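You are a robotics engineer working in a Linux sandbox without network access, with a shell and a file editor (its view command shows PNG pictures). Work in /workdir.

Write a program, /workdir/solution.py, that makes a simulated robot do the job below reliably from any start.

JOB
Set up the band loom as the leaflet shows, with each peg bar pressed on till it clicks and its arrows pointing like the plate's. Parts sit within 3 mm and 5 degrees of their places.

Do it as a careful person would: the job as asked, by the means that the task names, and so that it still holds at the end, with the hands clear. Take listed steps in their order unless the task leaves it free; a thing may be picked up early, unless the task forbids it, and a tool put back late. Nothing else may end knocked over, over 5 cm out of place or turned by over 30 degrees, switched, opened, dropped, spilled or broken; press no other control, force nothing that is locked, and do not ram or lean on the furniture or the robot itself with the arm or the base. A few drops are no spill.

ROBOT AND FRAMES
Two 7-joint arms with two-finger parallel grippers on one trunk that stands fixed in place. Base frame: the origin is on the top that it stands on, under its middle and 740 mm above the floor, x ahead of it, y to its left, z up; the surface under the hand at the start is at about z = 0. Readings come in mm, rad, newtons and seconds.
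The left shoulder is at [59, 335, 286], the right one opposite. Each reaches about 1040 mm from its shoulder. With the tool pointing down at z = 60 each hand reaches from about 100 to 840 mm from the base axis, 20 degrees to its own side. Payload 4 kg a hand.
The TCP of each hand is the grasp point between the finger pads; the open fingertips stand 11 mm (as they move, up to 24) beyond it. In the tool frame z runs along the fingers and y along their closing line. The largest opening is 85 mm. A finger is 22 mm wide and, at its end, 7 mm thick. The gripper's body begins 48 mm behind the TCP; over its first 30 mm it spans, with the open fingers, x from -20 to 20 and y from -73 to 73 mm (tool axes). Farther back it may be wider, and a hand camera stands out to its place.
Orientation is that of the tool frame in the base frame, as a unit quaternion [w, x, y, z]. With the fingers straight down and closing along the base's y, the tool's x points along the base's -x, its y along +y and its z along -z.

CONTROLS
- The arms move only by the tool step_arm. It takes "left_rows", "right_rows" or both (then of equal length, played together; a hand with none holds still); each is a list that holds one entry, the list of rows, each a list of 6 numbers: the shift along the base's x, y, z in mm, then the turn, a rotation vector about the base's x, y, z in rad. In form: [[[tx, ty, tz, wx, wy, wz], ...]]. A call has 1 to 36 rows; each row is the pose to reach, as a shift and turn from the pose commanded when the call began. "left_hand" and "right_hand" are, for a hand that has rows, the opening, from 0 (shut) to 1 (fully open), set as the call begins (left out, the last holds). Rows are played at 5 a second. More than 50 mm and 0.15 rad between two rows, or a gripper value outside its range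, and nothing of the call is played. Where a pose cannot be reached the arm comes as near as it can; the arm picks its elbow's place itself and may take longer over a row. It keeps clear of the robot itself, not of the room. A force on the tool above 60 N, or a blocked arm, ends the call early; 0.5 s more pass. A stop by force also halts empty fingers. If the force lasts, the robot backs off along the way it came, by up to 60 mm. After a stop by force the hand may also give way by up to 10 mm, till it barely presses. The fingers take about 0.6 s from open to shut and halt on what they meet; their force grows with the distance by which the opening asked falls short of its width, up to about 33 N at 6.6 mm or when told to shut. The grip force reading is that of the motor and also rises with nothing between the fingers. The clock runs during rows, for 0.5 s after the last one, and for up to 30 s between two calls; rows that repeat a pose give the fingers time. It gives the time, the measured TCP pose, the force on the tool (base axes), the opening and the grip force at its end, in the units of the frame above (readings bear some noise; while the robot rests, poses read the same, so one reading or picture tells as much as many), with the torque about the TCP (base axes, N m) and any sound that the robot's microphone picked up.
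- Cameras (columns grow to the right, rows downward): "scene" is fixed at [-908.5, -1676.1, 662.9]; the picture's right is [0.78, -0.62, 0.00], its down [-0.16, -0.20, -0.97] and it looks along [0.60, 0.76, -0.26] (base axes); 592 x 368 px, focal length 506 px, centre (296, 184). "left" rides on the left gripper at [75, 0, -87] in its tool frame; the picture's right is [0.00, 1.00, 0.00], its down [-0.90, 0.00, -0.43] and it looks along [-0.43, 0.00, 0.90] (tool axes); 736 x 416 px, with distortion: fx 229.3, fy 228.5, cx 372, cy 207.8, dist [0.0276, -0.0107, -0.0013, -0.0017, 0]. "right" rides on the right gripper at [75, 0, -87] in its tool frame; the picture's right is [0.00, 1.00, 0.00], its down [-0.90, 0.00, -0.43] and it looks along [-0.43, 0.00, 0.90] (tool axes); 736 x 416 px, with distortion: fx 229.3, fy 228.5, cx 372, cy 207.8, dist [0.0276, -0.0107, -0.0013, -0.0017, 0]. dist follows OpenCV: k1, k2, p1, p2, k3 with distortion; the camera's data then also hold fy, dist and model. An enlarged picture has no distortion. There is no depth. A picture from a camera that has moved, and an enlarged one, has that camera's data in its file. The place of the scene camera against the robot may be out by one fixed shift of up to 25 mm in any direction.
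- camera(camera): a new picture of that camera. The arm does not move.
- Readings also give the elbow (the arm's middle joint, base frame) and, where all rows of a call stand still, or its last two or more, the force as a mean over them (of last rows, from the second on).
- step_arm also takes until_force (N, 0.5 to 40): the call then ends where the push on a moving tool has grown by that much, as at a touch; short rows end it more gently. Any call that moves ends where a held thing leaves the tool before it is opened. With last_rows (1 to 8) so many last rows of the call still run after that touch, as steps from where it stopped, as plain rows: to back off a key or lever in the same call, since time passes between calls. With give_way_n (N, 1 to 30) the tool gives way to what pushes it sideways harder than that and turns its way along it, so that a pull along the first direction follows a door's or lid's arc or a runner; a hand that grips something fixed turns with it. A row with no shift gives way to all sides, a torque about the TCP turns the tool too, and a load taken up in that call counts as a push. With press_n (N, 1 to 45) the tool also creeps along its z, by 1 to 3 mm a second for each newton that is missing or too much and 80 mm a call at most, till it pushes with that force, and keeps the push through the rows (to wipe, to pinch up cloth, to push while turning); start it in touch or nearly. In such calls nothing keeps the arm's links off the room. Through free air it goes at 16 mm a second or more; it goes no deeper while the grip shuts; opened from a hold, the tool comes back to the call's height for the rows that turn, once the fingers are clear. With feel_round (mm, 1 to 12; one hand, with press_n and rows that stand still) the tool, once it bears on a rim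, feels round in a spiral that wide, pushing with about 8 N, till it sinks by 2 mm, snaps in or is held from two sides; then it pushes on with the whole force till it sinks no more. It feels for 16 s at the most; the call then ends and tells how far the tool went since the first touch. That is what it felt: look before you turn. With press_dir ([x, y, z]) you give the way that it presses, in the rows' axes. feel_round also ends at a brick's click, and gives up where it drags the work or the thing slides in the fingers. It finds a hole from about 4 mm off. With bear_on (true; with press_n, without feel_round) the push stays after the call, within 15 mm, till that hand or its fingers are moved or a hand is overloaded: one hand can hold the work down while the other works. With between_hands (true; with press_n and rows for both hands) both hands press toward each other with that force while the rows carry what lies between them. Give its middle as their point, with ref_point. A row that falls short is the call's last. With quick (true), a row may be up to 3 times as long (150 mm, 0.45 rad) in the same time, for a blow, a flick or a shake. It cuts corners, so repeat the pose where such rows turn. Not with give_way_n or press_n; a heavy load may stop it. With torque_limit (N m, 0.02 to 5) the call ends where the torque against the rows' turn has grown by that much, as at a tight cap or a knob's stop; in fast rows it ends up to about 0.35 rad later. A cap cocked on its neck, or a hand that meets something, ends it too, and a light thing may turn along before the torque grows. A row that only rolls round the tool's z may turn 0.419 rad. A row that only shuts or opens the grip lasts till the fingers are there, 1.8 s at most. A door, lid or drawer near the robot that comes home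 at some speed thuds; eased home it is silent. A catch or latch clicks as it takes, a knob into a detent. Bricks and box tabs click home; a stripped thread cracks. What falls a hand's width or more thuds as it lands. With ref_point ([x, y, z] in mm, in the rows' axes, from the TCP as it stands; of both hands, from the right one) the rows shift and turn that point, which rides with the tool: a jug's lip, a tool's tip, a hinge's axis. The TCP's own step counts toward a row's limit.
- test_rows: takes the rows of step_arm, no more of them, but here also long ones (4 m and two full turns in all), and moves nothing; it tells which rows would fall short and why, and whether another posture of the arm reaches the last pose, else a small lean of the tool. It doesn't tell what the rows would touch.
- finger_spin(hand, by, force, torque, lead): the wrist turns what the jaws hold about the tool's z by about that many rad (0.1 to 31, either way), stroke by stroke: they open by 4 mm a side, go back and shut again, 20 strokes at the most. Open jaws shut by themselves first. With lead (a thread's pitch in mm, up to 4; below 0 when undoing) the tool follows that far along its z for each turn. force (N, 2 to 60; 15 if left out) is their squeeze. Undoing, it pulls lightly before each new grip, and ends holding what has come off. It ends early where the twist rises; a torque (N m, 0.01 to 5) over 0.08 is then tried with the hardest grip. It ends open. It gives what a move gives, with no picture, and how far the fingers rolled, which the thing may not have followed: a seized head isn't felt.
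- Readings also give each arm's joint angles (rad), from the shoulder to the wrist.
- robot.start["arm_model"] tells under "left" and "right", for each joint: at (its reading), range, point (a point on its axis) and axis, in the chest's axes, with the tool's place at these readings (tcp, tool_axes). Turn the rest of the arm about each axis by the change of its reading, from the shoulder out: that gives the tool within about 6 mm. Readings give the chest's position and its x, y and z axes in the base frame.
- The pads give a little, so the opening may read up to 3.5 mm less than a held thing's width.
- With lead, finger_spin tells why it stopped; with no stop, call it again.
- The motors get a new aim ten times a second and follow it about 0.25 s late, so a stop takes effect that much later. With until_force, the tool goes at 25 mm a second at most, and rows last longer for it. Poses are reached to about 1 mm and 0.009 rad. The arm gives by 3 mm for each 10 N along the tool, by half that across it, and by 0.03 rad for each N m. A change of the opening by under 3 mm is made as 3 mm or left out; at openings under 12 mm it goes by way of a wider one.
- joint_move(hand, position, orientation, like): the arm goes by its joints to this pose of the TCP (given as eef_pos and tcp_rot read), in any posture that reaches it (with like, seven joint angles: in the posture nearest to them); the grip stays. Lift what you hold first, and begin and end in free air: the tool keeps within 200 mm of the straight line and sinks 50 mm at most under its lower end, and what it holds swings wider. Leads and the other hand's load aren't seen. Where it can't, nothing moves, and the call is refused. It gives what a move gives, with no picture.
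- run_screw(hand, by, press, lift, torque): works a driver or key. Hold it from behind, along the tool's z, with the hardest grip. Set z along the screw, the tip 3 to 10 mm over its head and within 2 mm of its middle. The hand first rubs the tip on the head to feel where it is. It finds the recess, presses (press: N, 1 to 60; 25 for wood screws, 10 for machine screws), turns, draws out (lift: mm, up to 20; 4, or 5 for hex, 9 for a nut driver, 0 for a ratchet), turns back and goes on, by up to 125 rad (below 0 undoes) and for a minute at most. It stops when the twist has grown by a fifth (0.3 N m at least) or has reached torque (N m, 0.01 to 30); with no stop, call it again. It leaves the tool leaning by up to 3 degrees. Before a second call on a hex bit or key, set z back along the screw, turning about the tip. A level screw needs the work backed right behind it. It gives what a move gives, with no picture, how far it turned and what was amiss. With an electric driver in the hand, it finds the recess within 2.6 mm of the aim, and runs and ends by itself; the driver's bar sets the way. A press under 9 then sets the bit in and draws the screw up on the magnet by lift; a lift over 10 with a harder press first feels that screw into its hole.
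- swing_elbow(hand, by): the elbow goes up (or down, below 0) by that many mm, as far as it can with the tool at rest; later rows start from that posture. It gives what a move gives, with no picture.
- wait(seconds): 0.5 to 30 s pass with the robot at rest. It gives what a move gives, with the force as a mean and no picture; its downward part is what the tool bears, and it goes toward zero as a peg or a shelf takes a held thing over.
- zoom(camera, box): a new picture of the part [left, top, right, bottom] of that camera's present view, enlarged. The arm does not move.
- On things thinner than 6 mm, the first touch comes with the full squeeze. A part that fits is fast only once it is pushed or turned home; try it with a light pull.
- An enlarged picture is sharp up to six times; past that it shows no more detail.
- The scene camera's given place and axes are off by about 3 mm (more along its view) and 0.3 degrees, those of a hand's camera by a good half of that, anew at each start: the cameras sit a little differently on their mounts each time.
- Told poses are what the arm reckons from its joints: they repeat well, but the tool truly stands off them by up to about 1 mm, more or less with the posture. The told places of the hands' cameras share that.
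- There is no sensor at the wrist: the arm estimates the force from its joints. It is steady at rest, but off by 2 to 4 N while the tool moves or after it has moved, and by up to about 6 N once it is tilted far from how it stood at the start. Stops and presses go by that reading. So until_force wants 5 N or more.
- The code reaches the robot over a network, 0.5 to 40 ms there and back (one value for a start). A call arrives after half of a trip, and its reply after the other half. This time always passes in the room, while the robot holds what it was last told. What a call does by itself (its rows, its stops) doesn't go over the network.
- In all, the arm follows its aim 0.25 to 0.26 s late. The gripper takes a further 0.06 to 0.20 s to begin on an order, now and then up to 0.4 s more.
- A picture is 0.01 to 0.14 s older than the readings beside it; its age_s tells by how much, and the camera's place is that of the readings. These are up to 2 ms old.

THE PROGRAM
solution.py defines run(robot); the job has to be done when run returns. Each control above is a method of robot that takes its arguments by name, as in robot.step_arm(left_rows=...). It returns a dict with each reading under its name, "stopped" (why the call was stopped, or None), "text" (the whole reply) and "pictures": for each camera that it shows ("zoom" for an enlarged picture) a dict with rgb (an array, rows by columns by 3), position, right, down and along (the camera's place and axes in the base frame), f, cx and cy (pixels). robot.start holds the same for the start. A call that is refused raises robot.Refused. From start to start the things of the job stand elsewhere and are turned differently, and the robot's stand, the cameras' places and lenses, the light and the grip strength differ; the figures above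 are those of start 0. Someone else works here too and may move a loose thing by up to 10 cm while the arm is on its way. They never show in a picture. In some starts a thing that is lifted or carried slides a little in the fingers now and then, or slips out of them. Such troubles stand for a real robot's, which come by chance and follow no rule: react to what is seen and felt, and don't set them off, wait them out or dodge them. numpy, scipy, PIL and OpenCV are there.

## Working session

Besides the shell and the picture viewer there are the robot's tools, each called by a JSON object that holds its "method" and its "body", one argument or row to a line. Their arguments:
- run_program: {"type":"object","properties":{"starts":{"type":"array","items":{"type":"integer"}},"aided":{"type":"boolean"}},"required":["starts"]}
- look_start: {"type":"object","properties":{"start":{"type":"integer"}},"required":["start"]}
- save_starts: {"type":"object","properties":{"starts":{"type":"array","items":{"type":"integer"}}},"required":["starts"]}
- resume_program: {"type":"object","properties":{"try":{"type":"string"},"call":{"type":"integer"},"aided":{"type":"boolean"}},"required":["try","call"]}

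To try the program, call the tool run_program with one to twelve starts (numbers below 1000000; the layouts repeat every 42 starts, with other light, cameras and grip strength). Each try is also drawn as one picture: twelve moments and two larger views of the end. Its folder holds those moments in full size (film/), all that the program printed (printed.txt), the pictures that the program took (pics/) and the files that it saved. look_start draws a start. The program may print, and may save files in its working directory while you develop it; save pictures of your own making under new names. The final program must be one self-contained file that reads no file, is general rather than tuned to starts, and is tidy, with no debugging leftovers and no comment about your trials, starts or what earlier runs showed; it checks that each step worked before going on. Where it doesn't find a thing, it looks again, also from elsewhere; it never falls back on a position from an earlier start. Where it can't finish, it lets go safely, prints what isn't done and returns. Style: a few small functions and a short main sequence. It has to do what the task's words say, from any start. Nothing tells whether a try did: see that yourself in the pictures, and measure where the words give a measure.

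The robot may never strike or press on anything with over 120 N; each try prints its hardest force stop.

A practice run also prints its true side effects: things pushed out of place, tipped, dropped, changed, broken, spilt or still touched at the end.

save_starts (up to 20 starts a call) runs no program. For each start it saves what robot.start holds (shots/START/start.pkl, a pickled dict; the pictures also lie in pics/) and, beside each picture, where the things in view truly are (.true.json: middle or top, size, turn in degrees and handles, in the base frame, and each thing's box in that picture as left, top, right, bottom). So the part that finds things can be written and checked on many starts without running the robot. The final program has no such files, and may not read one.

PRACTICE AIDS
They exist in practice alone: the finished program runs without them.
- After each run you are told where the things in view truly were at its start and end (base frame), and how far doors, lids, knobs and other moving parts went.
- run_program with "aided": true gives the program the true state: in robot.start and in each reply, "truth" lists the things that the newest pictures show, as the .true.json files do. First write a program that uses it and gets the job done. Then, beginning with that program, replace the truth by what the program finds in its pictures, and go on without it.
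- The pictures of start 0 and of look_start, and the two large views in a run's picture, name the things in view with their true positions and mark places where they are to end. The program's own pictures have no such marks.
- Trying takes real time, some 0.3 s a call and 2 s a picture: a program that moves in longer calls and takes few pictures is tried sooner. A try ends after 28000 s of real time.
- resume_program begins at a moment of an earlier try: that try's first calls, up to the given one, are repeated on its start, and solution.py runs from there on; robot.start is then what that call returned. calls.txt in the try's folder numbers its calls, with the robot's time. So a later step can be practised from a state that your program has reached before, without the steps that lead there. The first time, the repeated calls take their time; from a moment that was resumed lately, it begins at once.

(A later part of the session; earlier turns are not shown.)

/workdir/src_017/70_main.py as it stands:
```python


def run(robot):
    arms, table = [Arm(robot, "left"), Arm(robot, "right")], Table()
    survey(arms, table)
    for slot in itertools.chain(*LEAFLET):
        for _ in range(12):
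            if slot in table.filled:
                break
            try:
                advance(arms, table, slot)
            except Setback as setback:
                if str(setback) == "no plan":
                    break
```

```bash
cd /workdir; cat src/00_head.py src/10_kit.py src/15_vision.py
```

```text
"""Sets up the band loom as its leaflet shows: 15 peg bars, then the hook and the two cups.

Lengths are in mm. Poses are 4x4 matrices in the base frame.
"""
import copy
import heapq
import itertools
from collections import Counter
from contextlib import suppress
from dataclasses import dataclass, replace
from functools import cached_property, lru_cache

import cv2
import numpy as np
from scipy.ndimage import binary_fill_holes
from scipy.spatial.transform import Rotation

cv2.setNumThreads(1)


# ---------------------------------------------------------------- poses

def spin(axis, angles):
    """Rotation matrices about a coordinate axis (0, 1, 2), for angles in rad."""
    c, s = np.cos(angles), np.sin(angles)
    i, j = (axis + 1) % 3, (axis + 2) % 3
    R = np.zeros(np.shape(angles) + (3, 3))
    R[..., axis, axis] = 1
    R[..., i, i], R[..., i, j], R[..., j, i], R[..., j, j] = c, -s, s, c
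    return R


def pose(x=0.0, y=0.0, z=0.0, yaw=0.0, pitch=0.0, roll=0.0):
    """A shift followed by turns (degrees) about z, y and x."""
    T = np.eye(4)
    T[:3, :3] = spin(2, np.radians(yaw)) @ spin(1, np.radians(pitch)) @ spin(0, np.radians(roll))
    T[:3, 3] = x, y, z
    return T


def twist(v):
    """The pose of a shift v[:3] and a rotation vector v[3:]."""
    T = np.eye(4)
    T[:3, :3] = cv2.Rodrigues(np.array(v[3:], float))[0]
    T[:3, 3] = v[:3]
    return T


def shifted(T, by):
    T = T.copy()
    T[..., :3, 3] += by
    return T


def heading(T, axis=0):
    return np.degrees(np.arctan2(T[1, axis], T[0, axis]))


def levelled(T):
    """The same place and heading, flat on the table."""
    return pose(*T[:2, 3], yaw=heading(T))


def apply(T, points):
    return points @ np.swapaxes(T[..., :3, :3], -1, -2) + T[..., None, :3, 3]


def change(A, B):
    """Shift and rotation vector, in base axes, that lead from A to B."""
    turn = Rotation.from_matrix(B[:3, :3] @ A[:3, :3].T).as_rotvec()
    return np.r_[B[:3, 3] - A[:3, 3], turn]


def gap(A, B):
    """Distance (mm) and angle (degrees) between two poses."""
    d = change(A, B)
    return np.linalg.norm(d[:3]), np.degrees(np.linalg.norm(d[3:]))


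inv, norm = np.linalg.inv, np.linalg.norm
UP = np.array([0.0, 0.0, 1.0])
DOWN = pose(roll=180)       # fingers down, camera on the +x side


class Setback(Exception):
    """A step did not work; the job goes on with a fresh look."""


# ---------------------------------------------------------------- the kit
# Shapes are lists of convex solids. Each thing's z points up from its underside; its x points
# along the arrows (plate, bars), toward the shaft (hook) or toward the dovetail (cups).

def prism(outline, *levels):
    return np.array([(x, y, z) for x, y in outline for z in levels], float)


def mirrored(outline):
    return list(outline) + [(x, -y) for x, y in outline]


def arc(x, y, radius, start=0, end=330):
    angles = np.radians(np.arange(start, end + 1, 30))
    return list(zip(x + radius * np.cos(angles), y + radius * np.sin(angles)))


def cuboid(x, y, z):
    return np.array(list(itertools.product(x, y, z)), float)


def peg_places(pegs):
    return 20 * np.arange(pegs) - 10 * (pegs - 1)


def bar_shape(pegs):
    end = 10 * pegs - 0.5
    solids = [prism(mirrored([(-end, 8), (end - 4, 8), (end, 4)]), 0, 9)]
    for x in peg_places(pegs):
        for rings in (((9, 5), (11.3, 4.2), (14, 2.9)), ((14, 2.9), (24.3, 2.9)), ((24.5, 4.2), (25.7, 4.1))):
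            solids.append(np.vstack([prism(arc(x, 0, r, 30), z) for z, r in rings]))
    return solids


def cup_shape():
    return [prism(mirrored(arc(16.3, 21.3, 5.6, 0, 90) + arc(-16.3, 21.3, 5.6, 90, 180)), 0, 25.2),
            prism(mirrored([(21, 7.8), (32, 13.2)]), 0, 13)]


def handle_shape():
    return [np.vstack([prism(mirrored([(-43, 5.9), (43, 5.9)]), 2, 11), prism(mirrored([(-43, 4), (43, 4)]), 0, 13),
                       prism(mirrored([(-44.8, 4), (44.8, 4)]), 2, 11)])]


def plate_shape():
    far = arc(118, 89, 6, 0, 90) + arc(-118, 89, 6, 90, 180) + [(x, NOTCH_Y + 14.1) for x in (-124, 124)]
    near = arc(118, -89, 6, 270, 360) + arc(-118, -89, 6, 180, 270) + [(x, NOTCH_Y - 14.1) for x in (-124, 124)]
    lip = np.array([(114, 14.1), (124, 9.3), (124, 16), (114, 16)])
    lips = [lip * (sx, sy) + (0, NOTCH_Y) for sx in (1, -1) for sy in (1, -1)]
    middle = [(x, y) for x in (-114, 114) for y in (-10, 35)]
    return [prism(outline, 0, PLATE_TOP) for outline in [middle, far, near] + lips]


def pad_shape():
    """The open finger pads in the tool frame, as the hand's camera sees them."""
    return [cuboid((-10.55, 8.4), (s * 42.6, s * 49.6), (-19, 11.3)) for s in (1, -1)]


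def hand_shape(opening):
    """What the hand hides from its camera, in the tool frame."""
    tip, half = fingertip(opening), opening / 2
    finger = [cuboid((-11, 11), (half + 0.5, half + 14), (tip - 45, tip + 1)),
              np.vstack([cuboid((-16, 16), (half + 1, half + 28), (tip - 42,)), cuboid((-22, 22), (10, 75), (-70,))])]
    return finger + [solid * (1, -1, 1) for solid in finger] + [cuboid((-35, 35), (-45, 45), (-62, -75))]


PLATE_TOP, NOTCH_Y, HOOK_Y = 8.0, 13.0, -81.0
ARROW = [prism(mirrored(outline), PLATE_TOP) + (0, HOOK_Y, 0) for outline in ([(58, 4), (91, 4)], [(90, 10), (112, 0)])]
PEGS, CUPS = {"green": 2, "purple": 3, "pink": 4}, ("blue", "yellow")
SHAPES = {colour: bar_shape(pegs) for colour, pegs in PEGS.items()}
SHAPES.update(blue=cup_shape(), yellow=cup_shape(), orange=handle_shape(), plate=plate_shape())
LYING = [pose(z=8, roll=roll) @ pose(z=-13) for roll in (90, -90)]
TOPPLED = [T @ pose(z=-12.6) for T in (pose(z=26.9, roll=90), pose(z=26.9, roll=-90), pose(z=21.9, pitch=-90),
                                       pose(z=12.6, roll=180))]
RESTS = {colour: [pose()] + (LYING if colour in PEGS else TOPPLED if colour in CUPS else []) for colour in SHAPES}
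CORNERS = {colour: np.vstack(shape) for colour, shape in SHAPES.items()}
MIDDLES = {colour: (corners.min(0) + corners.max(0)) / 2 for colour, corners in CORNERS.items()}


@lru_cache
def bulk(colour):
    """Points all over a part."""
    shares = np.linspace(0, 0.5, 9)[:, None, None, None]
    points = np.vstack([(solid + shares * (solid[:, None] - solid)).reshape(-1, 3) for solid in SHAPES[colour]])
    return points[np.unique(points // 2, axis=0, return_index=True)[1]]


def slot_rows(*rows):
    """The colour and place on the plate of each bar in these (y, colours) rows."""
    slots = []
    for y, colours in rows:
        lengths = np.array([20 * PEGS[colour] for colour in colours])
        middles = lengths.cumsum() - lengths / 2 - lengths.sum() / 2
        slots += [Slot(colour, pose(x, y, PLATE_TOP)) for colour, x in zip(colours, middles)]
    return slots


@dataclass(eq=False)
class Slot:
    colour: str
    place: np.ndarray       # in the plate's frame


OUTER, INNER, MIDDLE = ("green", "pink", "green"), ("purple",) * 3, ("pink", "green", "pink")
LEAFLET = [slot_rows((77, OUTER), (45, INNER), (13, MIDDLE)),
           slot_rows((-19, INNER), (-51, OUTER)),
           [Slot("orange", pose(-53, HOOK_Y, 12)), Slot("blue", pose(146.6, NOTCH_Y, yaw=180)),
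            Slot("yellow", pose(-146.6, NOTCH_Y))]]
LANES = (61, 29, -3, -35)      # midway between the rows
SLOTS = [slot for step in LEAFLET for slot in step]
STOCK = Counter(slot.colour for slot in SLOTS)
KIT_HALF_WIDTH = 400        # farther than this to the right of the plate, things belong to another kit

# ---------------------------------------------------------------- pictures

# Tints are (log red/green, log blue/green), counted from the tint of the table's wood.
TINTS = {"wood": (0, 0), "paper": (-0.07, 0.17), "plate": (-0.11, 0.41), "green": (-0.6, 0.07),
         "purple": (0.11, 0.7), "pink": (0.42, 0.55), "blue": (-0.6, 0.78), "yellow": (0.15, -0.95),
         "orange": (0.42, -0.6), "teal": (-0.95, 0.33)}
NAMES, TINT_TABLE = list(TINTS), np.array(list(TINTS.values()), np.float32)
WOOD, PAPER, PLATE = 0, 1, 2
LOOK_ALIKE = {"purple": "pink", "pink": "purple", "blue": "teal"}     # in shade or gloss
STRETCH = np.float32([1.7, 1])
GLOSSY_BELOW = {"plate": 7.9, "blue": 12.9, "yellow": 12.9}   # lower down, their walls mirror the table
ON_TABLE = (30, 30, 0.01, 1e-4, 1e-4, 0.5)      # how far a fit may shift (mm) and turn (rad) a thing
NEARLY_LEVEL = (10, 10, 1.5, 0.006, 0.006, 0.1)
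ANY_WAY = (10, 10, 3, 0.2, 0.2, 0.2)
IN_HAND = (4, 0.2, 0.02, 1e-4, 1e-4, 1e-4)


def sample(image, uv):
    uv = uv.astype(np.float32)
    return cv2.remap(image, uv[..., 0], uv[..., 1], cv2.INTER_LINEAR)


def raw_tint(rgb):
    logs = np.log(rgb + 4.0, dtype=np.float32)
    return logs[..., ::2] - logs[..., 1:2]


def wood_tint(rgb):
    """The tint of the table in a camera that looks down at it."""
    pixels = rgb[:200:3, 150:-150:3].reshape(-1, 3)
    tints = raw_tint(pixels[(pixels[:, 1] > 50) & (pixels[:, 0] < 250)])
    tints = tints[(np.abs(tints - (0.155, -0.32)) < (0.1, 0.12)).all(1)]
    wood = np.percentile(tints, 35, axis=0)
    for _ in range(3):
        wood = np.median(tints[norm(tints - wood, axis=1) < 0.06], 0)
    return wood.astype(np.float32)


def camera_pose(picture):
    T = pose(*picture["position"])
    T[:3, :3] = Rotation.from_matrix(np.c_[picture["right"], picture["down"], picture["along"]]).as_matrix()
    return T


class Shot:
    """A picture without distortion, and the camera that took it."""

    def __init__(self, picture, camera, wood):
        self.camera, self.wood = camera, wood
        self.f, self.centre = picture["f"], np.array([picture["cx"], picture["cy"]]) - 0.5
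        rgb = np.ascontiguousarray(picture["rgb"])
        if "dist" in picture:
            K = np.array([[self.f, 0, self.centre[0]], [0, picture["fy"], self.centre[1]], [0, 0, 1]])
            square = np.array([[self.f, 0, self.centre[0]], [0, self.f, self.centre[1]], [0, 0, 1]])
            rgb = cv2.undistort(rgb, K, np.array(picture["dist"], float), None, square)
        self.rgb = rgb.astype(np.float32)
        self.hidden = np.pad(rgb[1:-1, 1:-1].max(2) == 0, 1, constant_values=True).astype(np.uint8)

    def without(self, things):
        """The same picture, with these (colour, pose) things hidden."""
        shot = copy.copy(self)
        shot.hidden = self.hidden.copy()
        for colour, T in things:
            shot.draw(SHAPES[colour], T, shot.hidden)
        return shot

    def project(self, points):
        local = (points - self.camera[:3, 3]) @ self.camera[:3, :3]
        return local[..., :2] / np.maximum(local[..., 2:], 10) * self.f + self.centre

    def locate(self, uv, z):
        """The points at height z that these pixels show."""
        rays = np.concatenate([(uv - self.centre) / self.f, np.ones_like(uv[..., :1])], -1) @ self.camera[:3, :3].T
        return self.camera[:3, 3] + rays * (z - self.camera[2, 3]) / np.minimum(rays[..., 2:], -0.05)

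    def grain(self, point):
        """The width of a pixel at a point."""
        return norm(point - self.camera[:3, 3]) / self.f

    def draw(self, shape, T, mask=None):
        mask = np.zeros_like(self.hidden) if mask is None else mask
        for solid in shape:
            corners = apply(T, solid)
            ahead = (corners - self.camera[:3, 3]) @ self.camera[:3, 2] - 10
            front, behind = corners[ahead > 0], corners[ahead <= 0]
            share = ahead[ahead > 0, None] / (ahead[ahead > 0, None] - ahead[ahead <= 0])
            cuts = (front[:, None] + share[..., None] * (behind - front[:, None])).reshape(-1, 3)
            if len(front):
                uv = np.round(16 * self.project(np.vstack([front, cuts]))).astype(np.int32)
                cv2.fillConvexPoly(mask, cv2.convexHull(uv), 1, shift=4)
        return mask

    def distances(self, rgb):
        """How far pixels are from each tint; gloss may have paled them part of the way to white."""
        u, v = np.moveaxis((raw_tint(rgb) - self.wood - TINT_TABLE[PAPER]) * STRETCH, -1, 0).copy()
        found = []
        for k, (a, b) in enumerate((TINT_TABLE - TINT_TABLE[PAPER]) * STRETCH):
            depth = np.clip((a * u + b * v) / (a * a + b * b), 0.65, 1.1) if NAMES[k] in STOCK else 1
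            found.append(cv2.magnitude(u - depth * a, v - depth * b))
        return np.stack(found)

    @cached_property
    def labels(self):
        return self.distances(self.rgb).argmin(0)

    def shows_bare(self, shape, T, share):
        """Whether more than a share of a thing's place shows the table or the plate instead."""
        there = self.draw(shape, T) > 0
        bare = np.isin(self.labels[there], (WOOD, PLATE)) & (self.hidden[there] == 0)
        return len(bare) > 100 and bare.mean() > share

    def likeness(self, rgb, colour):
        """How far the pixels of some lines have a colour, from 0 to 1."""
        if colour == "dark":
            grey = rgb.mean(2)
            low, high = grey.min(1, keepdims=True), grey.max(1, keepdims=True)
            return (high - grey) / np.maximum(high - low, high / 2 + 1)
        d, own = self.distances(rgb), np.isin(NAMES, (colour, LOOK_ALIKE.get(colour, colour)))
        return np.clip(0.5 + 4 * (d[~own].min(0) - d[own].min(0)), 0, 1)

    def outline(self, shape, T, spacing):
        """Points along the visible outline of a shape, with their outward normals in the picture."""
        points, normals, hulls = [], [], []
        for solid in shape:
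            corners = apply(T, solid)
            uv = self.project(corners)
            a = cv2.convexHull(uv.astype(np.float32), returnPoints=False)[:, 0]
            b = np.roll(a, -1)
            lengths = norm(uv[b] - uv[a], axis=1) + 1e-6
            outward = (uv[b] - uv[a])[:, ::-1] * (1, -1) / lengths[:, None]
            ends = lengths.cumsum()
            along = np.arange(spacing / 2, ends[-1], max(spacing, ends[-1] / 300))
            k = np.searchsorted(ends, along)
            points.append(corners[b[k]] + ((ends[k] - along) / lengths[k])[:, None] * (corners[a[k]] - corners[b[k]]))
            normals.append(outward[k])
            hulls.append((outward.T, (outward * uv[a]).sum(1)))
        points, normals = np.vstack(points), np.vstack(normals)
        outside = self.project(points) + np.array([0.1, 3])[:, None, None] * normals
        seen = sample(1 - self.hidden, outside).all(0)
        for outward, limit in hulls:
            seen &= (outside @ outward > limit).any(2).all(0)
        return points[seen], normals[seen]

    def edges(self, uv, normals, colour, reach):
        """How far along each normal the colour really ends, and how clear that edge is."""
        t = np.arange(-reach - 4, reach + 5)
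        rgb = sample(self.rgb, uv[:, None] + t[:, None] * normals[:, None])
        like = self.likeness(rgb, colour)
        drop = (like[:, 1:-7] + like[:, 2:-6] - like[:, 6:-2] - like[:, 7:-1]) / 2
        sharp = (like[:, 3:-5] - like[:, 5:-3]) / 2
        best = (drop + sharp - 0.3 * np.abs(t[4:-4]) / reach).argmax(1)
        rows = np.arange(len(uv))
        window = rgb[rows[:, None], best[:, None] + np.arange(9)]
        inner, outer = window[:, :2].mean(1), window[:, 7:].mean(1)
        foreign = outer - inner
        if colour != "dark":        # leave out what shading alone could make of the inner colour
            foreign -= inner * ((foreign * inner).sum(1) / ((inner ** 2).sum(1) + 1e-6))[:, None]
        contrast = norm(foreign, axis=1) + 1e-6
        share = 1 - np.einsum("nkc,nc->nk", window[:, 2:7] - inner[:, None], foreign) / contrast[:, None] ** 2
        offset = t[4:-4][best] - 2.5 + np.clip(share, -0.1, 1.1).sum(1)
        return offset, (drop[rows, best] > 0.45) * np.minimum(contrast / 20, 1)

    def fit(self, shape, colour, T, freedom=ON_TABLE, reaches=(8, 5, 3, 3), axes=np.eye(3)):
        """Moves a shape till its outline lies on the edges of a colour; also tells the share that does."""
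        start, spread, agreed = T, np.r_[freedom, 0.5], 0.0
        middle = shape[0].mean(0)
        for reach in reaches:
            points, normals = self.outline(shape, T, 3.0)
            heights = (points - T[:3, 3]) @ T[:3, 2] if T[2, 2] > 0.9 else points[:, 2]
            sure = heights > GLOSSY_BELOW.get(colour, -np.inf)
            points, normals = points[sure], normals[sure]
            if len(points) < 12:
                return T, 0.0
            uv, pivot = self.project(points), apply(T, middle[None])[0]
            offset, weight = self.edges(uv, normals, colour, reach)
            depth = (points - self.camera[:3, 3]) @ self.camera[:3, 2]
            slope = np.c_[normals * self.f, -((uv - self.centre) * normals).sum(1)] / depth[:, None]
            slope = slope @ self.camera[:3, :3].T
            J = np.c_[slope @ axes, np.cross(points - pivot, slope) @ axes, np.ones(len(uv))] * spread
            gone = change(start @ pose(*middle), T @ pose(*middle)).reshape(2, 3) @ axes
            prior, step = np.r_[gone.ravel(), 0] / spread, np.zeros(7)
            for scale in (reach, reach / 2, reach / 5):
                w = weight / (1 + ((offset - J @ step) / scale) ** 2) ** 2
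                step = np.linalg.solve(J.T @ (w[:, None] * J) + np.eye(7), J.T @ (w * offset) - prior)
            agreed = np.mean((weight > 0) & (np.abs(offset - J @ step) < 1))
            shift, turn = (step * spread)[:6].reshape(2, 3) @ axes.T
            T = pose(*pivot + shift) @ twist(np.r_[0, 0, 0, turn]) @ pose(*-pivot) @ T
        return T, agreed


# ---------------------------------------------------------------- finding things

@dataclass(eq=False)
class Part:
    colour: str
    pose: np.ndarray
    score: float = 1.0      # how well it matched its picture
    grain: float = 9.0      # mm per pixel there
    askew: bool = False     # it lies on or against something else

    @property
    def centre(self):
        return apply(self.pose, MIDDLES[self.colour][None])[0]


def blobs(shot, colour, also=None):
    """Masks and contours of the patches of a colour that are about as large as its thing."""
    own, length = shot.labels == NAMES.index(colour), np.ptp(CORNERS[colour][:, 0])
    patch = ((own | (shot.labels == NAMES.index(also or colour))) & (shot.hidden == 0)).astype(np.uint8)
    for contour in cv2.findContours(patch, cv2.RETR_EXTERNAL, cv2.CHAIN_APPROX_NONE)[0]:
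        rim = shot.locate(contour[:, 0].astype(float), 10)[:, :2].astype(np.float32)
        if len(rim) > 20 and 0.5 * length < 2 * cv2.minEnclosingCircle(rim)[1] < 1.4 * length + 50:
            blob = cv2.drawContours(np.zeros_like(patch), [contour], 0, 1, -1)
            ring = cv2.dilate(blob, np.ones((11, 11))) > cv2.dilate(blob, np.ones((7, 7)))
            if own[blob > 0].mean() > 0.3 and np.mean(shot.labels[ring] == WOOD) > 0.3:
                yield blob, contour[:, 0].astype(float)


def overlap(shot, colour, T, blob):
    drawn = cv2.subtract(shot.draw(SHAPES[colour], T), shot.hidden)
    return cv2.countNonZero(drawn & blob) / max(cv2.countNonZero(drawn | blob), 1)


def guesses(shot, colour, contour):
    """Resting poses whose outlines have about the extent of a contour, in every direction."""
    angles = np.radians(np.arange(0, 360, 15))
    rays = np.array([np.cos(angles), np.sin(angles)])
    middle = (contour.min(0) + contour.max(0)) / 2
    turns = np.array([pose(*shot.locate(middle, 10)[:2], yaw=yaw) for yaw in range(0, 360, 10)])
    found = []
    for rest in RESTS[colour]:
        misfit = (contour @ rays).max(0) - (shot.project(apply(turns @ rest, CORNERS[colour])) @ rays).max(1)
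        shift = misfit @ rays.T / 12
        cost = (misfit - shift @ rays).std(1)
        for k in np.flatnonzero((cost < np.roll(cost, 1)) & (cost <= np.roll(cost, -1))):
            found.append((cost[k], shifted(turns[k] @ rest, shot.locate(middle + shift[k], 10) - shot.locate(middle, 10))))
    found.sort(key=lambda guess: guess[0])
    return [T for cost, T in found[:6 if colour in PEGS else 12] if cost < 2 * found[0][0] + 0.5]


def shaft_contrast(shot, T):
    """How much a thin line ahead of the hook's handle stands out from its sides."""
    uv = shot.project(apply(T, np.array([[(x, y, 6.5) for x in range(50, 90)] for y in (-6, 0, 6)], float)))
    tint, seen = raw_tint(sample(shot.rgb, uv))[..., 1], sample(1 - shot.hidden, uv).all(0)
    return np.median((tint[1] - np.maximum(tint[0], tint[2]))[seen]) if seen.sum() > 5 else 0.03


def agrees_with_rim(shot, T):
    """Whether a cup's top looks as its pose has it: an open top has a bright rim with a dark wall inside."""
    lines = np.array([[(-inward, y, 25.2) for inward in np.arange(0.25, 7, 0.5)] for y in range(-14, 15, 2)])
    sides = [levelled(T) @ pose(yaw=90 * k) @ pose(21.9 + 5 * (k % 2)) for k in range(4)]
    light = np.array([np.log(sample(shot.rgb, shot.project(apply(side, lines))).sum(2) + 12).mean(0) for side in sides])
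    is_open = (np.maximum.accumulate(light, 1) - light).max() > 0.55
    return abs(T[2, 2]) < 0.9 or is_open == (T[2, 2] > 0)


def leans(shot, colour, T):
    """Whether an outline is better explained by a thing that is not level."""
    free, agreed = shot.fit(SHAPES[colour], colour, T, ANY_WAY, (6, 4, 3, 3))
    return agreed < 0.6 or norm(change(T, free)[3:5]) > 0.125


def identify(shot, colour, blob, contour):
    """The resting pose that explains a blob best."""
    grain = shot.grain(shot.locate(contour[0], 10))
    reach = int(2 + 4 / grain)
    fits = [shot.fit(SHAPES[colour], colour, T, reaches=(reach, reach // 2 + 1, 3))
            for T in guesses(shot, colour, contour)]
    if colour in CUPS:
        fits = [fit for fit in fits if agrees_with_rim(shot, fit[0])] or fits
    best, agreed = max(fits, key=lambda fit: overlap(shot, colour, fit[0], blob))
    if colour == "orange":
        best = max((best, best @ pose(yaw=180)), key=lambda T: shaft_contrast(shot, T))
    elif colour in PEGS:
        best = max((best, best @ pose(yaw=180)), key=lambda T: overlap(shot, colour, T, blob))
    elif agreed < 0.7 and leans(shot, colour, best):
        agreed = 0.0
    return Part(colour, best, overlap(shot, colour, best, blob) * min(0.6 + agreed, 1), grain)


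def find_parts(shot):
    """The parts that lie on the table, wholly in view."""
    border = cv2.dilate(shot.hidden, np.ones((5, 5)))
    found = [identify(shot, colour, blob, contour) for colour in STOCK for also in {None, LOOK_ALIKE.get(colour)}
             for blob, contour in blobs(shot, colour, also) if not (blob & border).any()]
    found.sort(key=lambda part: -part.score)
    return [part for k, part in enumerate(found)
            if part.score > 0.72 and all(norm(part.centre - better.centre) > 14 for better in found[:k])]


def triangulate(shots, masks):
    """The point nearest to the rays through the middles of the masks."""
    across, origins = [], []
    for shot, mask in zip(shots, masks):
        ray = shot.locate(np.argwhere(mask).mean(0)[::-1], 0) - shot.camera[:3, 3]
        across.append(np.eye(3) - np.outer(ray, ray) / (ray @ ray))
        origins.append(across[-1] @ shot.camera[:3, 3])
    return np.linalg.solve(sum(across), sum(origins))


def identify_askew(shots, masks, colour):
    """The pose, of any kind, that best explains the masks in several pictures."""
    middle, random = pose(*MIDDLES[colour]), np.random.default_rng(0)

    def rated(T):
        return np.mean([overlap(shot, colour, T @ inv(middle), mask) for shot, mask in zip(shots, masks)]), T

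    centre = triangulate(shots, masks)
    trials = [rated(pose(*centre, yaw=yaw, roll=roll)) for yaw in range(0, 180, 20) for roll in range(0, 360, 45)]
    for keep, size in ((10, 1), (6, 0.6), (3, 0.35), (2, 0.2), (1, 0.1)):
        trials = sorted(trials, key=lambda trial: -trial[0])[:keep]
        for k, _ in itertools.product(range(keep), range(60)):
            step = size * random.normal(0, (8, 4, 4, 0.5, 0.25, 0.2)) * (random.random(6) < 0.5)
            trials[k] = max(trials[k], rated(trials[k][1] @ twist(step)), key=lambda trial: trial[0])
    score, T = trials[0]
    return Part(colour, T @ inv(middle), score, askew=True)
```

```bash
cd /workdir; cat src/40_table.py src/60_act.py src/70_main.py
```

```text
# ---------------------------------------------------------------- what is where

class Table:
    """All that is known about the things on the table."""

    def __init__(self):
        self.walls, self.leaflets, self.clutter = [], [], []    # obstacles
        self.left_wall = None
        self.plate = self.plate_at_first = None
        self.loose = []
        self.filled = []        # slots that hold their part
        self.doubt = None       # a place where things may not be as they are thought to be
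        self.failed = []        # tool poses from which a move went wrong

    def things(self, but=None):
        """The colour and pose of each part."""
        return [(part.colour, part.pose) for part in self.loose if part is not but] + self.seated(but=but)

    def seated(self, colours=STOCK, but=None):
        return [(slot.colour, self.plate @ slot.place) for slot in self.filled if slot.colour in colours and slot is not but]

    def fixtures(self):
        return TRUNK + self.walls + self.leaflets + self.clutter

    def obstacles(self, but=None):
        blocks = [TABLE] + self.fixtures() + ([] if self.plate is None else plate_blocks(self.plate))
        return blocks + [b for colour, T in self.things(but) for b in part_blocks(colour, T)]

    def missing(self):
        return STOCK - Counter(colour for colour, _ in self.things())

    def failures(self, place, within):
        return sum(norm(tool[:3, 3] - place) < within for tool in self.failed)

    def near(self, colour, place, within):
        """The loose part of a colour that lies nearest to a place."""
        parts = [part for part in self.loose if part.colour == colour and norm(part.centre - place) < within]
        return min(parts, key=lambda part: norm(part.centre - place), default=None)

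    def lose(self, part, place=None):
        self.doubt = part.centre if place is None else place
        self.loose = [other for other in self.loose if other is not part]

    def move_plate(self, T):
        for part in self.loose:
            if part.askew and (np.abs(apply(inv(self.plate), part.centre[None])[0, :2]) < (124, 95)).all():
                part.pose = T @ inv(self.plate) @ part.pose
        self.plate = T

    def is_vacant(self, slot, but):
        """Whether no loose part but the given one lies in a slot's place."""
        blocks = [b for part in self.loose if part is not but for b in part_blocks(part.colour, part.pose)]
        return not blocks or clearance(apply(self.plate @ slot.place, bulk(slot.colour))[None], 0, blocks)[0] > 3

    def forget(self, shot):
        """Forgets the loose parts in whose places a picture shows the bare table or plate."""
        for part in self.loose:
            if shot.shows_bare(SHAPES[part.colour], part.pose, 0.75):
                self.lose(part)

    def note(self, shot):
        """Takes in the parts that a picture shows lying on the table."""
        shot, seen = shot.without(self.seated()), []
        for found in find_parts(shot):
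            part = self.near(found.colour, found.centre, 22)
            if part is None:
                self.loose.append(part := found)
            elif found.grain < max(1.2 * part.grain, 0.5):
                part.pose, part.score, part.grain, part.askew = found.pose, found.score, found.grain, False
            seen.append(part)
        self.forget(shot)
        return seen

    def add_askew(self, part):
        """Takes in a part that lies on something, which may be its slot."""
        for slot in SLOTS:
            far, turn = gap(part.pose, self.plate @ slot.place)
            if slot.colour == part.colour and slot not in self.filled and far < 2.5 and min(turn, 180 - turn) < 6:
                return self.filled.append(slot)
        return self.loose.append(part)

    def unexplained(self, shot, colour):
        """Hides the known things in a picture; gives the mask of the largest patch of a colour that is left."""
        own = np.isin(shot.labels, [NAMES.index(name) for name in (colour, "teal" if colour == "blue" else colour)])
        shot.draw([block_corners(b) for b in self.leaflets + self.clutter], np.eye(4), shot.hidden)
        for other, T in self.things():
            rim = 1 + 2 * int(np.ceil(1.5 / shot.grain(T[:3, 3])))
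            shot.hidden |= morph(shot.draw(SHAPES[other], T), cv2.MORPH_DILATE, rim, rim) & (~own | (other == colour))
        grain = shot.grain(shot.locate(shot.centre, 0))
        speck, gaps = max(2, round(2 / grain)), round(25 / grain)
        own = morph(own & (shot.hidden == 0), cv2.MORPH_OPEN, speck, speck)
        count, index = cv2.connectedComponents(morph(own, cv2.MORPH_CLOSE, gaps, gaps).astype(np.uint8))
        places = shot.locate(np.argwhere(own)[:, ::-1], 15)
        in_kit = (norm(places - self.plate[:3, 3], axis=1) < 600) & (places[:, 1] > self.plate[1, 3] - KIT_HALF_WIDTH)
        areas = np.bincount(index[own], in_kit & (places[:, 0] > -70), count) * grain ** 2
        patch = binary_fill_holes(own & (index == areas.argmax())) & (shot.hidden == 0)
        return patch.astype(np.uint8) if areas.max() > 100 else None

# ---------------------------------------------------------------- getting about

def stopovers(side, start, goal, count):
    """Postures through which an arm may go: above both ends of its way, and scattered toward its parking place."""
    ends, random = np.array([start, goal]), np.random.default_rng(0)
    above = [inverse(side, shifted(forward(side, ends)[0], by * UP), ends[:, 2]) for by in (50, 130, 260)]
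    scattered = [ends + share * (parked(side) - ends) * (random.random((2, 7)) < 0.6) + random.normal(0, 0.25, (2, 7))
                 for share in np.linspace(0.1, 1, count)]
    stops = np.vstack(above + scattered + [parked(side)])
    return stops[within_limits(stops)]


def find_way(start, goal, stops, is_free):
    """The shortest free joint path to a goal by way of some of the stops, or None."""
    stops = np.vstack([start, goal, stops])
    lengths = norm(stops[:, None] - stops, axis=2) + 0.2
    queue, reached = [(0.0, 0.0, (0,))], set()
    while queue:
        _, gone, path = heapq.heappop(queue)
        here = path[-1]
        if here in reached or here and not is_free(joint_line(*stops[list(path[-2:])])):
            continue
        if here == 1:
            return joint_line(*stops[list(path)])
        reached.add(here)
        for k, length in enumerate(lengths[here]):
            heapq.heappush(queue, (gone + length + lengths[k, 1], gone + length, path + (k,)))
    return None


def travel(arms, table, arm, posture, opening=None, then=()):
    """Moves an arm to a posture along a clear way."""
    other = arms[arms[0] is arm]
    hand = np.vstack([hand_balls(width) for width in {arm.opening, opening or arm.opening}])
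    if arm.load:
        hand = np.vstack([hand, load_balls(arm.load.colour, arm.in_hand)])
    blocks = table.obstacles(arm.load) + other.blocks(other.posture())
    start, floor = arm.posture(), [block(pose(), (3000, 3000, 30))]

    def room(path):
        return clearance(*robot_balls(arm.side, path, hand), blocks + floor)

    ends = np.array([start, posture])
    places, leeway = forward(arm.side, ends)[0][:, :3, 3], np.minimum(room(ends), 20) - 2

    def is_free(path, allowance=0.0):
        """Near its ends a way may be as tight as they are; farther on it has to be wider."""
        away = norm(forward(arm.side, path)[0][:, None, :3, 3] - places, axis=2)
        needed = np.minimum((leeway + away / 12).min(1), 20) - allowance
        return all((room(path[k::4]) > needed[k::4]).all() for k in (3, 1) if k < len(path))

    def is_safe(path, descent):
        inside = within_limits(np.vstack([path[-1:], descent]), 0.08).all() and within_limits(path, 0.15).all()
        arm_room = clearance(*robot_balls(arm.side, descent, hand_balls(85)[-1:]), blocks)
        return inside and is_free(joint_line(*path), 5) and arm_room.min() > 5

    for count, allowance in ((40, 0), (150, 6)):
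        stops = stopovers(arm.side, start, posture, count)
        way = find_way(start, posture, stops[room(stops) > 10], lambda path: is_free(path, allowance))
        if way is not None:
            return check(arm.follow(way, is_safe, then, opening))
    raise Setback("there is no clear way")


def park(arms, table, arm):
    if gap(arm.tool, forward(arm.side, parked(arm.side)[None])[0][0])[0] > 30:
        travel(arms, table, arm, parked(arm.side))


def go_over(arms, table, choice, tools, opening, margin=1.5, but=None):
    """Parks one arm and brings the other, out of a choice, to the hover of one of the tool poses; gives that arm."""
    options = [(cost, k, posture, arm) for arm in choice for cost, k, posture in itertools.islice(
        stances(arm.side, arm.posture(), np.array(tools), opening, table.obstacles(but) + other_arm(arms, arm), margin), 1)]
    if not options:
        raise Setback("the place is out of reach")
    _, k, posture, arm = min(options, key=lambda option: option[0])
    park(arms, table, arms[arms[0] is arm])
    travel(arms, table, arm, posture, None if arm.load else opening, approach(tools[k]))
    arm.hover = arm.aim
    return arm


def check(trouble):
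    if trouble:
        raise Setback(trouble.split(";")[0])


# ---------------------------------------------------------------- looking round

def station(x, y, yaw, z=330):
    return pose(x, y, z, yaw=yaw) @ DOWN


def views(arms, table, place, heights, span=None):
    """Yields pictures of a place from three sides: enlarged ones if a span is given."""
    for bearing in (180, 60, 300):
        foot = pose(*place[:2], yaw=bearing) @ pose(105)
        tools = [foot @ pose(z=z, yaw=turn) @ pose(-75) @ DOWN for turn in (0, 45, -45, 90, -90) for z in heights]
        with suppress(Setback):
            arm = go_over(arms, table, arms, tools, 85)
            yield arm.look(place, span) if span else arm.look()


def look_round(arm, table):
    """A wide picture, followed by enlarged ones of the parts in it that are new."""
    shot = arm.look().without(table.seated())
    table.forget(shot)
    for colour in STOCK:
        for _, contour in blobs(shot, colour):
            place = shot.locate(contour.mean(0), 10)
            if table.missing()[colour] and table.near(colour, place, 25) is None:
                table.note(arm.look(place, 110))
    return shot


def look_for_askew(arms, table, shot, colour):
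    """Takes a closer look at a patch of colour that no known part explains."""
    mask, lacking, pairs = table.unexplained(shot, colour), table.missing()[colour], []
    if mask is None:
        return
    for shot in views(arms, table, shot.locate(np.argwhere(mask).mean(0)[::-1], 20), (90, 150), 75):
        table.note(shot)
        if table.missing()[colour] < lacking:
            return
        if (mask := table.unexplained(shot, colour)) is not None:
            pairs.append((shot, mask))
    if len(pairs) > 1 and (part := identify_askew(*zip(*pairs), colour)).score > 0.55:
        table.add_askew(part)


def search(arms, table, near):
    """Looks from above a place, and then from ever more places till all parts are found."""
    places = [(x, table.plate[1, 3] + y) for x in (200, 420) for y in (-400, -130, 130, 400)]
    places = [near[:2]] + sorted(places, key=lambda place: norm(place - near[:2]))
    for yaws, (x, y) in itertools.product([(180, 135, -135, 90, -90), (0, 45, -45)], places):
        with suppress(Setback):
            tools = [station(np.clip(x, 200, 480), min(y, table.left_wall - 130), yaw, z) for yaw in yaws for z in (150, 220)]
            arm = go_over(arms, table, arms, tools, 85)
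            look_round(arm, table)
            for colour, shot in [(colour, arm.look()) for colour in table.missing()]:
                look_for_askew(arms, table, shot, colour)
            if not table.missing():
                return


def see_plate(shot, table):
    """The plate's pose as a wide picture shows it, or None if it is not about where it was."""
    T, agreed = shot.without(table.seated()).fit(SHAPES["plate"], "plate", table.plate, NEARLY_LEVEL, (12, 8, 5, 3, 3))
    if agreed < 0.5:
        return None
    table.move_plate(levelled(T))
    return T


def locate_plate(arms, table):
    shots = []
    for shot in views(arms, table, table.plate[:3, 3], (170, 230)):
        if see_plate(shot, table) is not None:
            return
        shots.append(shot)
    found = find_plate(shots) if shots else None
    check(found is None and "the plate is not seen")
    table.plate = found


def reassess(arms, table):
    """Finds out how things stand after a setback."""
    near = table.doubt
    locate_plate(arms, table)
    search(arms, table, near)
    table.doubt = None


def side_wall(table, shots):
    table.left_wall = find_wall(shots, 1, max([400] + [part.centre[1] + 20 for part in table.loose]))
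    return block(pose(0, table.left_wall + 500), (3000, 500, 2000))


def survey(arms, table):
    """Finds the walls, the leaflets, the plate, the parts and whatever else stands about."""
    (left, right), shots = arms, []
    for arm in arms:
        goal = station(370, SHOULDER[arm.side][1], -90 if arm is left else 90) @ pose(pitch=-6)
        check(arm.set_joints(inverse(arm.side, goal, 0.0), goal))
        shots.append(look_round(arm, table))
    table.walls = [side_wall(table, shots), block(pose(1000), (700, 3000, 255))]
    tour = [(right, -50), (left, 50)] + [(left, table.left_wall - 200)] * int(table.left_wall > 630)
    for k, (arm, y) in enumerate(tour + [(right, 150), (left, -150)]):
        if k < len(tour) or table.plate is None:
            park(arms, table, right if arm is left else left)
            travel(arms, table, arm, inverse(arm.side, station(370, y, -90 if arm is left else 90), 0.0))
            shots.append(look_round(arm, table))
            table.plate = table.plate_at_first = find_plate(shots)
    check(table.plate is None and "the plate is not found")
    back = find_wall(shots, 0, table.plate[0, 3] + 260)
    table.walls = [side_wall(table, shots), block(pose(back + 500), (500, 3000, 2000))]
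    table.leaflets = find_leaflets(shots, back)
    if table.missing():
        search(arms, table, table.plate[:3, 3])
    table.clutter = find_clutter(shots, table.obstacles()[1:])
    table.doubt = None


# ---------------------------------------------------------------- handling parts

def lies_as_expected(arm, table, part):
    """Looks at a part from close by and brings its pose up to date."""
    expected, part.grain = part.pose, np.inf
    if part not in table.note(arm.look(part.centre)):
        table.lose(part)
        raise Setback("the part is not where it was")
    if not is_upright(part) and gap(part.pose, expected)[1] > 160:
        part.pose = part.pose @ pose(yaw=180)
    far, turn = gap(part.pose, expected)
    return far < 8 and turn < 12


def clasp(arm, tool, grip):
    """Goes down to a tool pose and shuts the fingers on what is there."""
    line = list(approach(tool))
    check(arm.play(line[:4]))
    check(arm.play(line[-1:], step=5, until_force=10) or arm.grip(0))
    check((arm.opening < 3 or abs(arm.opening - grip.width) > grip.slack) and "the grip missed")


def take(arms, table, move):
    """Grips a part and lifts it; not if it turns out to lie otherwise than was thought."""
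    arm, part, grip = move.arm, move.part, move.grip
    go_over(arms, table, [arm], [part.pose @ grip.tool], grip.opening, grip.margin, part)
    if part.askew:
        see_plate(arm.look(), table)
    elif not lies_as_expected(arm, table, part):
        return False
    clasp(arm, part.pose @ grip.tool, grip)
    held, planned = inv(arm.tool) @ part.pose, inv(grip.tool)
    arm.load, arm.in_hand = part, shifted(planned, (held - planned)[:3, 3] * (1, 0, 1))
    check(arm.play(list(approach(arm.aim)[::-1])))
    return True


def let_go(arm, opening):
    """Opens the fingers and draws the hand back."""
    arm.load = None
    arm.grip(opening)
    check(arm.play(list(approach(arm.aim)[::-1])))


def put_down(arms, table, move, release):
    """Sets the held part down on the table."""
    arm, line = move.arm, list(approach(release @ move.grip.tool))
    go_over(arms, table, [arm], line[-1:], move.grip.opening, but=move.part)
    check(arm.play(line[:3]))
    arm.play(line[-1:], step=5, until_force=8)
    check(arm.opening < 3 and "the part has slipped out")
    landed = arm.tool[2, 3] < line[-1][2, 3] + 6
    let_go(arm, move.grip.opening)
    return landed


def sits_in_hand(arm, table, grip):
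    """Whether the part is still between the fingers as it was gripped."""
    colour, expected = arm.load.colour, arm.tool @ arm.in_hand
    shot = arm.look(Part(colour, expected).centre, 55, hide_load=False).without(table.seated([colour]))
    if colour in PEGS:      # a bar's far half lies in the shadow of the fingers
        shot.draw([cuboid((-80, 4), (-30, 30), (-10, 30))], arm.tool, shot.hidden)
    T, agreed = shot.fit(SHAPES[colour], colour, expected, IN_HAND, (24, 12, 6, 4), arm.tool[:3, :3])
    return abs(arm.opening - grip.width) < grip.slack and agreed > 0.45 and gap(T, expected)[0] < 2.5


def press_home(arm, goal):
    """Lowers the held part and pushes it in, feeling round if it catches; tells whether it is home."""
    is_bar, clicks = arm.load.colour in PEGS, arm.clicks
    force = 30 if is_bar else 10

    def is_home():
        return arm.clicks > clicks if is_bar else arm.tool[2, 3] < goal[2, 3] + 3

    arm.play([goal], step=3, until_force=8)
    for options in ({"press_n": force}, {"press_n": force + 8, "feel_round": 3}):
        if arm.tool[2, 3] < goal[2, 3] + 14 and arm.opening > 3:
            arm.play([arm.aim] * 5, **options)
        if is_home():
            return True
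    return False


def sits_in_slot(shot, table, slot):
    """Whether a picture shows a slot filled. A bar has clicked, so it need only be there."""
    shape, expected = SHAPES[slot.colour], table.plate @ slot.place
    if slot.colour in PEGS:
        return not shot.shows_bare(shape, expected, 0.5)
    T, agreed = shot.fit(shape, slot.colour, expected, reaches=(10, 6, 4, 3))
    far, turn = gap(T, expected)
    return agreed > 0.4 and far < (5 if slot.colour in CUPS else 2.5) and turn < 5


def seat(arms, table, move):
    """Brings the held part to its slot, presses it home and looks whether it sits there."""
    arm, slot, opening = move.arm, move.slot, release_opening(move.grip, move.slot)
    go_over(arms, table, [arm], [move.release @ move.grip.tool], opening, 0.0, move.part)
    for height in (30, 18):
        plate = see_plate(arm.look(), table)
        check(plate is None and "the plate is not where it was")
        goal = plate @ slot.place @ inv(arm.in_hand)
        check(arm.play([shifted(goal, z * UP) for z in (arm.tool[2, 3] - goal[2, 3], height, height)]))
        if height == 30:
            check(not sits_in_hand(arm, table, move.grip) and "the part has slid in the fingers")
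    check(not press_home(arm, goal) and "the part does not go in")
    table.loose.remove(move.part)
    table.filled.append(slot)
    let_go(arm, opening)
    if see_plate(arm.look(), table) is None or not sits_in_slot(arm.look((table.plate @ slot.place)[:3, 3]), table, slot):
        table.filled.remove(slot)
        raise Setback("the part is not seen in its place")


def free_hand(arms, table, move):
    """After a setback, puts the held part back where it lay, or else lowers it where it is."""
    arm, part = move.arm, move.part
    if arm.load is None:
        arm.grip(move.grip.opening)
        return arm.back_off()
    arm.grip(0)
    arm.back_off()
    with suppress(Setback):
        check(arm.opening < 3 and "the part has slipped out")
        return put_down(arms, table, move, shifted(part.pose, UP))
    table.lose(part, arm.tool[:3, 3])
    above, arm.load = arm.aim, None
    if arm.opening > 3:
        arm.play([shifted(above, (30 - above[2, 3]) * UP)], step=5, until_force=8)
    arm.grip(move.grip.opening)
    return arm.play([above])


def make_move(arms, table, move):
    """Carries out one move; whatever happens, the hand is empty and clear afterwards."""
    part, tool = move.part, move.part.pose @ move.grip.tool
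    try:
        if not take(arms, table, move):
            return
        if move.slot:
            return seat(arms, table, move)
        landed = put_down(arms, table, move, move.release)
        part.pose = move.rest
        if part.askew or not landed:
            table.lose(part)
    except Setback:
        table.failed += [tool] + [move.release @ move.grip.tool] * (move.arm.load is part and not move.slot)
        table.doubt = move.arm.tool[:3, 3]
        free_hand(arms, table, move)
        if part.askew:
            table.lose(part, table.doubt)
        raise


def slide_plate(arms, table, slots):
    """Slides the plate a little, by one of its bars, to where the slots can be reached; tells whether it did."""
    bars = sorted((slot for slot in table.filled if slot.colour in PEGS), key=lambda slot: norm(slot.place[:2, 3]))
    for goal, bar, arm in itertools.product(itertools.islice(roomy_places(arms, table, slots), 3), bars, arms):
        for grip in pinch(Part(bar.colour, np.eye(4)), np.eye(4), 16, 0, 5, tip_z=3.0):
            tools = np.array([plate @ bar.place @ grip.tool for plate in (table.plate, goal)])
            blocks = table.fixtures() + other_arm(arms, arm)
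            if len(list(stances(arm.side, arm.joints, tools, grip.opening, blocks))) == 2:
                go_over(arms, table, [arm], tools[:1], grip.opening, 0.0, bar)
                plate, table.doubt = see_plate(arm.look(), table), goal[:3, 3]
                check(plate is None and "the plate is not where it was")
                try:
                    clasp(arm, plate @ bar.place @ grip.tool, grip)
                    arm.play([goal @ inv(table.plate) @ arm.aim], step=5, until_force=20)
                    table.plate = levelled(arm.tool @ inv(bar.place @ grip.tool))
                finally:
                    let_go(arm, grip.opening)
                return True
    return False


# ---------------------------------------------------------------- the job

def advance(arms, table, slots):
    """Does one thing toward filling the slots; tells whether there was anything to do."""
    if table.doubt is not None:
        reassess(arms, table)
    elif move := next_move(arms, table, slots):
        make_move(arms, table, move)
    else:
        return not all(can_reach(arms, table, slot, 6) for slot in slots) and slide_plate(arms, table, slots)
    return True


def fill(arms, table, step):
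    """Works on one step of the leaflet; tells whether it got done."""
    stuck = 0
    for _ in range(12 * len(step) + 12):
        slots = [slot for slot in step if slot not in table.filled]
        if not slots or stuck > 2:
            break
        try:
            if not advance(arms, table, slots):
                stuck, table.doubt = stuck + 1, table.plate[:3, 3]
        except Setback as setback:
            print("Setback:", setback)
    return all(slot in table.filled for slot in step)


def inspect(arms, table):
    """Looks the loom over from three sides and notes the slots that turn out not to be filled."""
    votes = Counter()
    for shot in views(arms, table, table.plate[:3, 3], (170, 230)):
        see_plate(shot, table)
        votes.update({slot: 1 if sits_in_slot(shot, table, slot) else -1 for slot in table.filled})
    table.filled = [slot for slot in table.filled if votes[slot] >= 0]
    if len(table.filled) < len(SLOTS):
        table.doubt = table.plate[:3, 3]


def run(robot):
    arms, table = [Arm(robot, "left"), Arm(robot, "right")], Table()
    try:
        survey(arms, table)
        for _ in range(2):
            if len(table.filled) < len(SLOTS) and all(fill(arms, table, step) for step in LEAFLET):
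                inspect(arms, table)
    except Setback as setback:
        print("Stopped:", setback)
    for arm in arms:
        with suppress(Setback):
            park(arms, table, arm)
    undone = Counter(slot.colour for slot in SLOTS if slot not in table.filled)
    print(f"Not in place: {dict(undone)}" if undone else "The loom is set up.")
```

```bash
cd /workdir; for s in 34 40; do grep '^!!\|^==' runs/024_start$s/log.txt | cut -c1-190 | sed -n '18,34p'; echo; done
```

```text
== SEAT green left [ 255. -276.    0. -150.    0.   -0.] -> [ 336. -101.    8.  -90.    0.    0.] tool [ 255. -276.   28. -150.    0.  180.] cost1.4 filled 7 cpu24
== FLIP pink left [349. 229.   8.  88.   0.  90.] -> [405. 250.   0. 180.  -0.  -0.] tool [361. 229.  19.  -2.  30. 180.] cost5.0 filled 8 cpu26
== SEAT pink left [405. 250.   0. 180.  -0.  -0.] -> [ 336. -160.    8.  -90.    0.    0.] tool [ 405.  250.   28.   -0.    0. -180.] cost2.5 filled 8 cpu27
== FLIP purple right [ 21. 120.   8. 117.   0.  90.] -> [255. 100.   0.  -0.  -0.  -0.] tool [  35.  127.   24. -153.  -30.  180.] cost5.5 filled 9 cpu28
== SEAT purple right [255. 100.   0.  -0.  -0.  -0.] -> [303. -40.   8. -90.   0.   0.] tool [255. 100.  28.  -0.  -0. 180.] cost1.7 filled 9 cpu29
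== FLIP purple right [124. 320.   8.  86.  -0.  90.] -> [255.  75.   0.   0.   0.  -0.] tool [140. 319.  24.  -4.  30. 180.] cost4.8 filled 10 cpu30
!! SETBACK the part is not where it was ['make_move', 'make_move', 'take', 'lies_as_expected']
!! SEARCH {'purple': 1} [155. 317.  82.]
!! SEARCH end {}
== FLIP purple right [124. 319.   8.  86.  -0.  90.] -> [255.  75.   0.   0.   0.  -0.] tool [139. 318.  24.  -4.  30. 180.] cost8.7 filled 10 cpu31
!! SETBACK the part is not where it was ['make_move', 'make_move', 'take', 'lies_as_expected']
!! SEARCH {'purple': 1} [154. 316.  82.]
!! SEARCH end {}
== FLIP purple right [124. 318.   8.  86.   0.  90.] -> [255.  75.   0.  -0.  -0.  -0.] tool [140. 317.  24.  -4.  30. 180.] cost11.7 filled 10 cpu33
!! SETBACK the part is not where it was ['make_move', 'make_move', 'take', 'lies_as_expected']
!! SEARCH {'purple': 1} [154. 317.  82.]
!! SEARCH end {}

!! SEARCH end {}
== SEAT purple left [ 255. -110.   -0.  -90.    0.    0.] -> [369.  88.   8. -56.   0.   0.] tool [ 255. -110.   28.  -90.    0. -180.] cost0.5 filled 4 cpu27
== FLIP purple left [228. 367.   8. 116.   0.  90.] -> [330. 339.   0. -60.   0.   0.] tool [242. 374.  24.  26.  30. 180.] cost5.4 filled 5 cpu28
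== SEAT purple left [330. 339.   0. -60.   0.   0.] -> [403.  40.   8. -55.   0.   0.] tool [ 330.  339.   28.  -60.    0. -180.] cost2.5 filled 5 cpu28
== FLIP pink left [319. 430.   8.  23.   0.  90.] -> [380. 364.   0. -30.  -0.  -0.] tool [324. 418.  19. -67.  30. 180.] cost4.5 filled 6 cpu30
!! SETBACK stopped in row 6 (left hand): the held thing left the tool ['make_move', 'make_move', 'take', 'check']
!! SEARCH {'pink': 1} [330. 404.  77.]
!! SEARCH end {}
== FLIP pink right [ 324.  419.    8. -157.    0.  -90.] -> [330. 289.   0. -60.  -0.   0.] tool [329. 408.  19. 113. -30. 180.] cost4.5 filled 6 cpu31
!! SETBACK stopped in row 9 (right hand): the held thing left the tool ['make_move', 'make_move', 'put_down', 'go_over', 'travel', 'check']
!! SEARCH {'pink': 1} [315. 316. 126.]
!! SEARCH end {}
== FLIP pink left [311. 345.   8.  84.  -0.  90.] -> [330. 340.   0. -60.  -0.   0.] tool [323. 344.  19.  -6.  30. 180.] cost5.1 filled 6 cpu33
== SEAT pink left [330. 340.   0. -60.  -0.   0.] -> [311. 122.   8. -56.   0.   0.] tool [ 330.  340.   28.  -60.   -0. -180.] cost2.3 filled 6 cpu33
== FLIP green left [ 257. -314.    8.  156.    0.   90.] -> [ 255. -110.    0. -120.   -0.   -0.] tool [ 264. -298.   27. -114.  -30. -180.] cost3.8 filled 7 cpu35
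== SEAT green left [ 255. -110.    0. -120.   -0.   -0.] -> [341.  72.   8. -55.   0.   0.] tool [ 255. -110.   28. -120.   -0.  180.] cost1.4 filled 7 cpu35
== FLIP pink left [ 498.  491.    8. -172.   -0.   90.] -> [ 430.  490.    0. -180.   -0.    0.] tool [496. 504.  17.  98.  10. 180.] cost8.7 filled 8 cpu36
```

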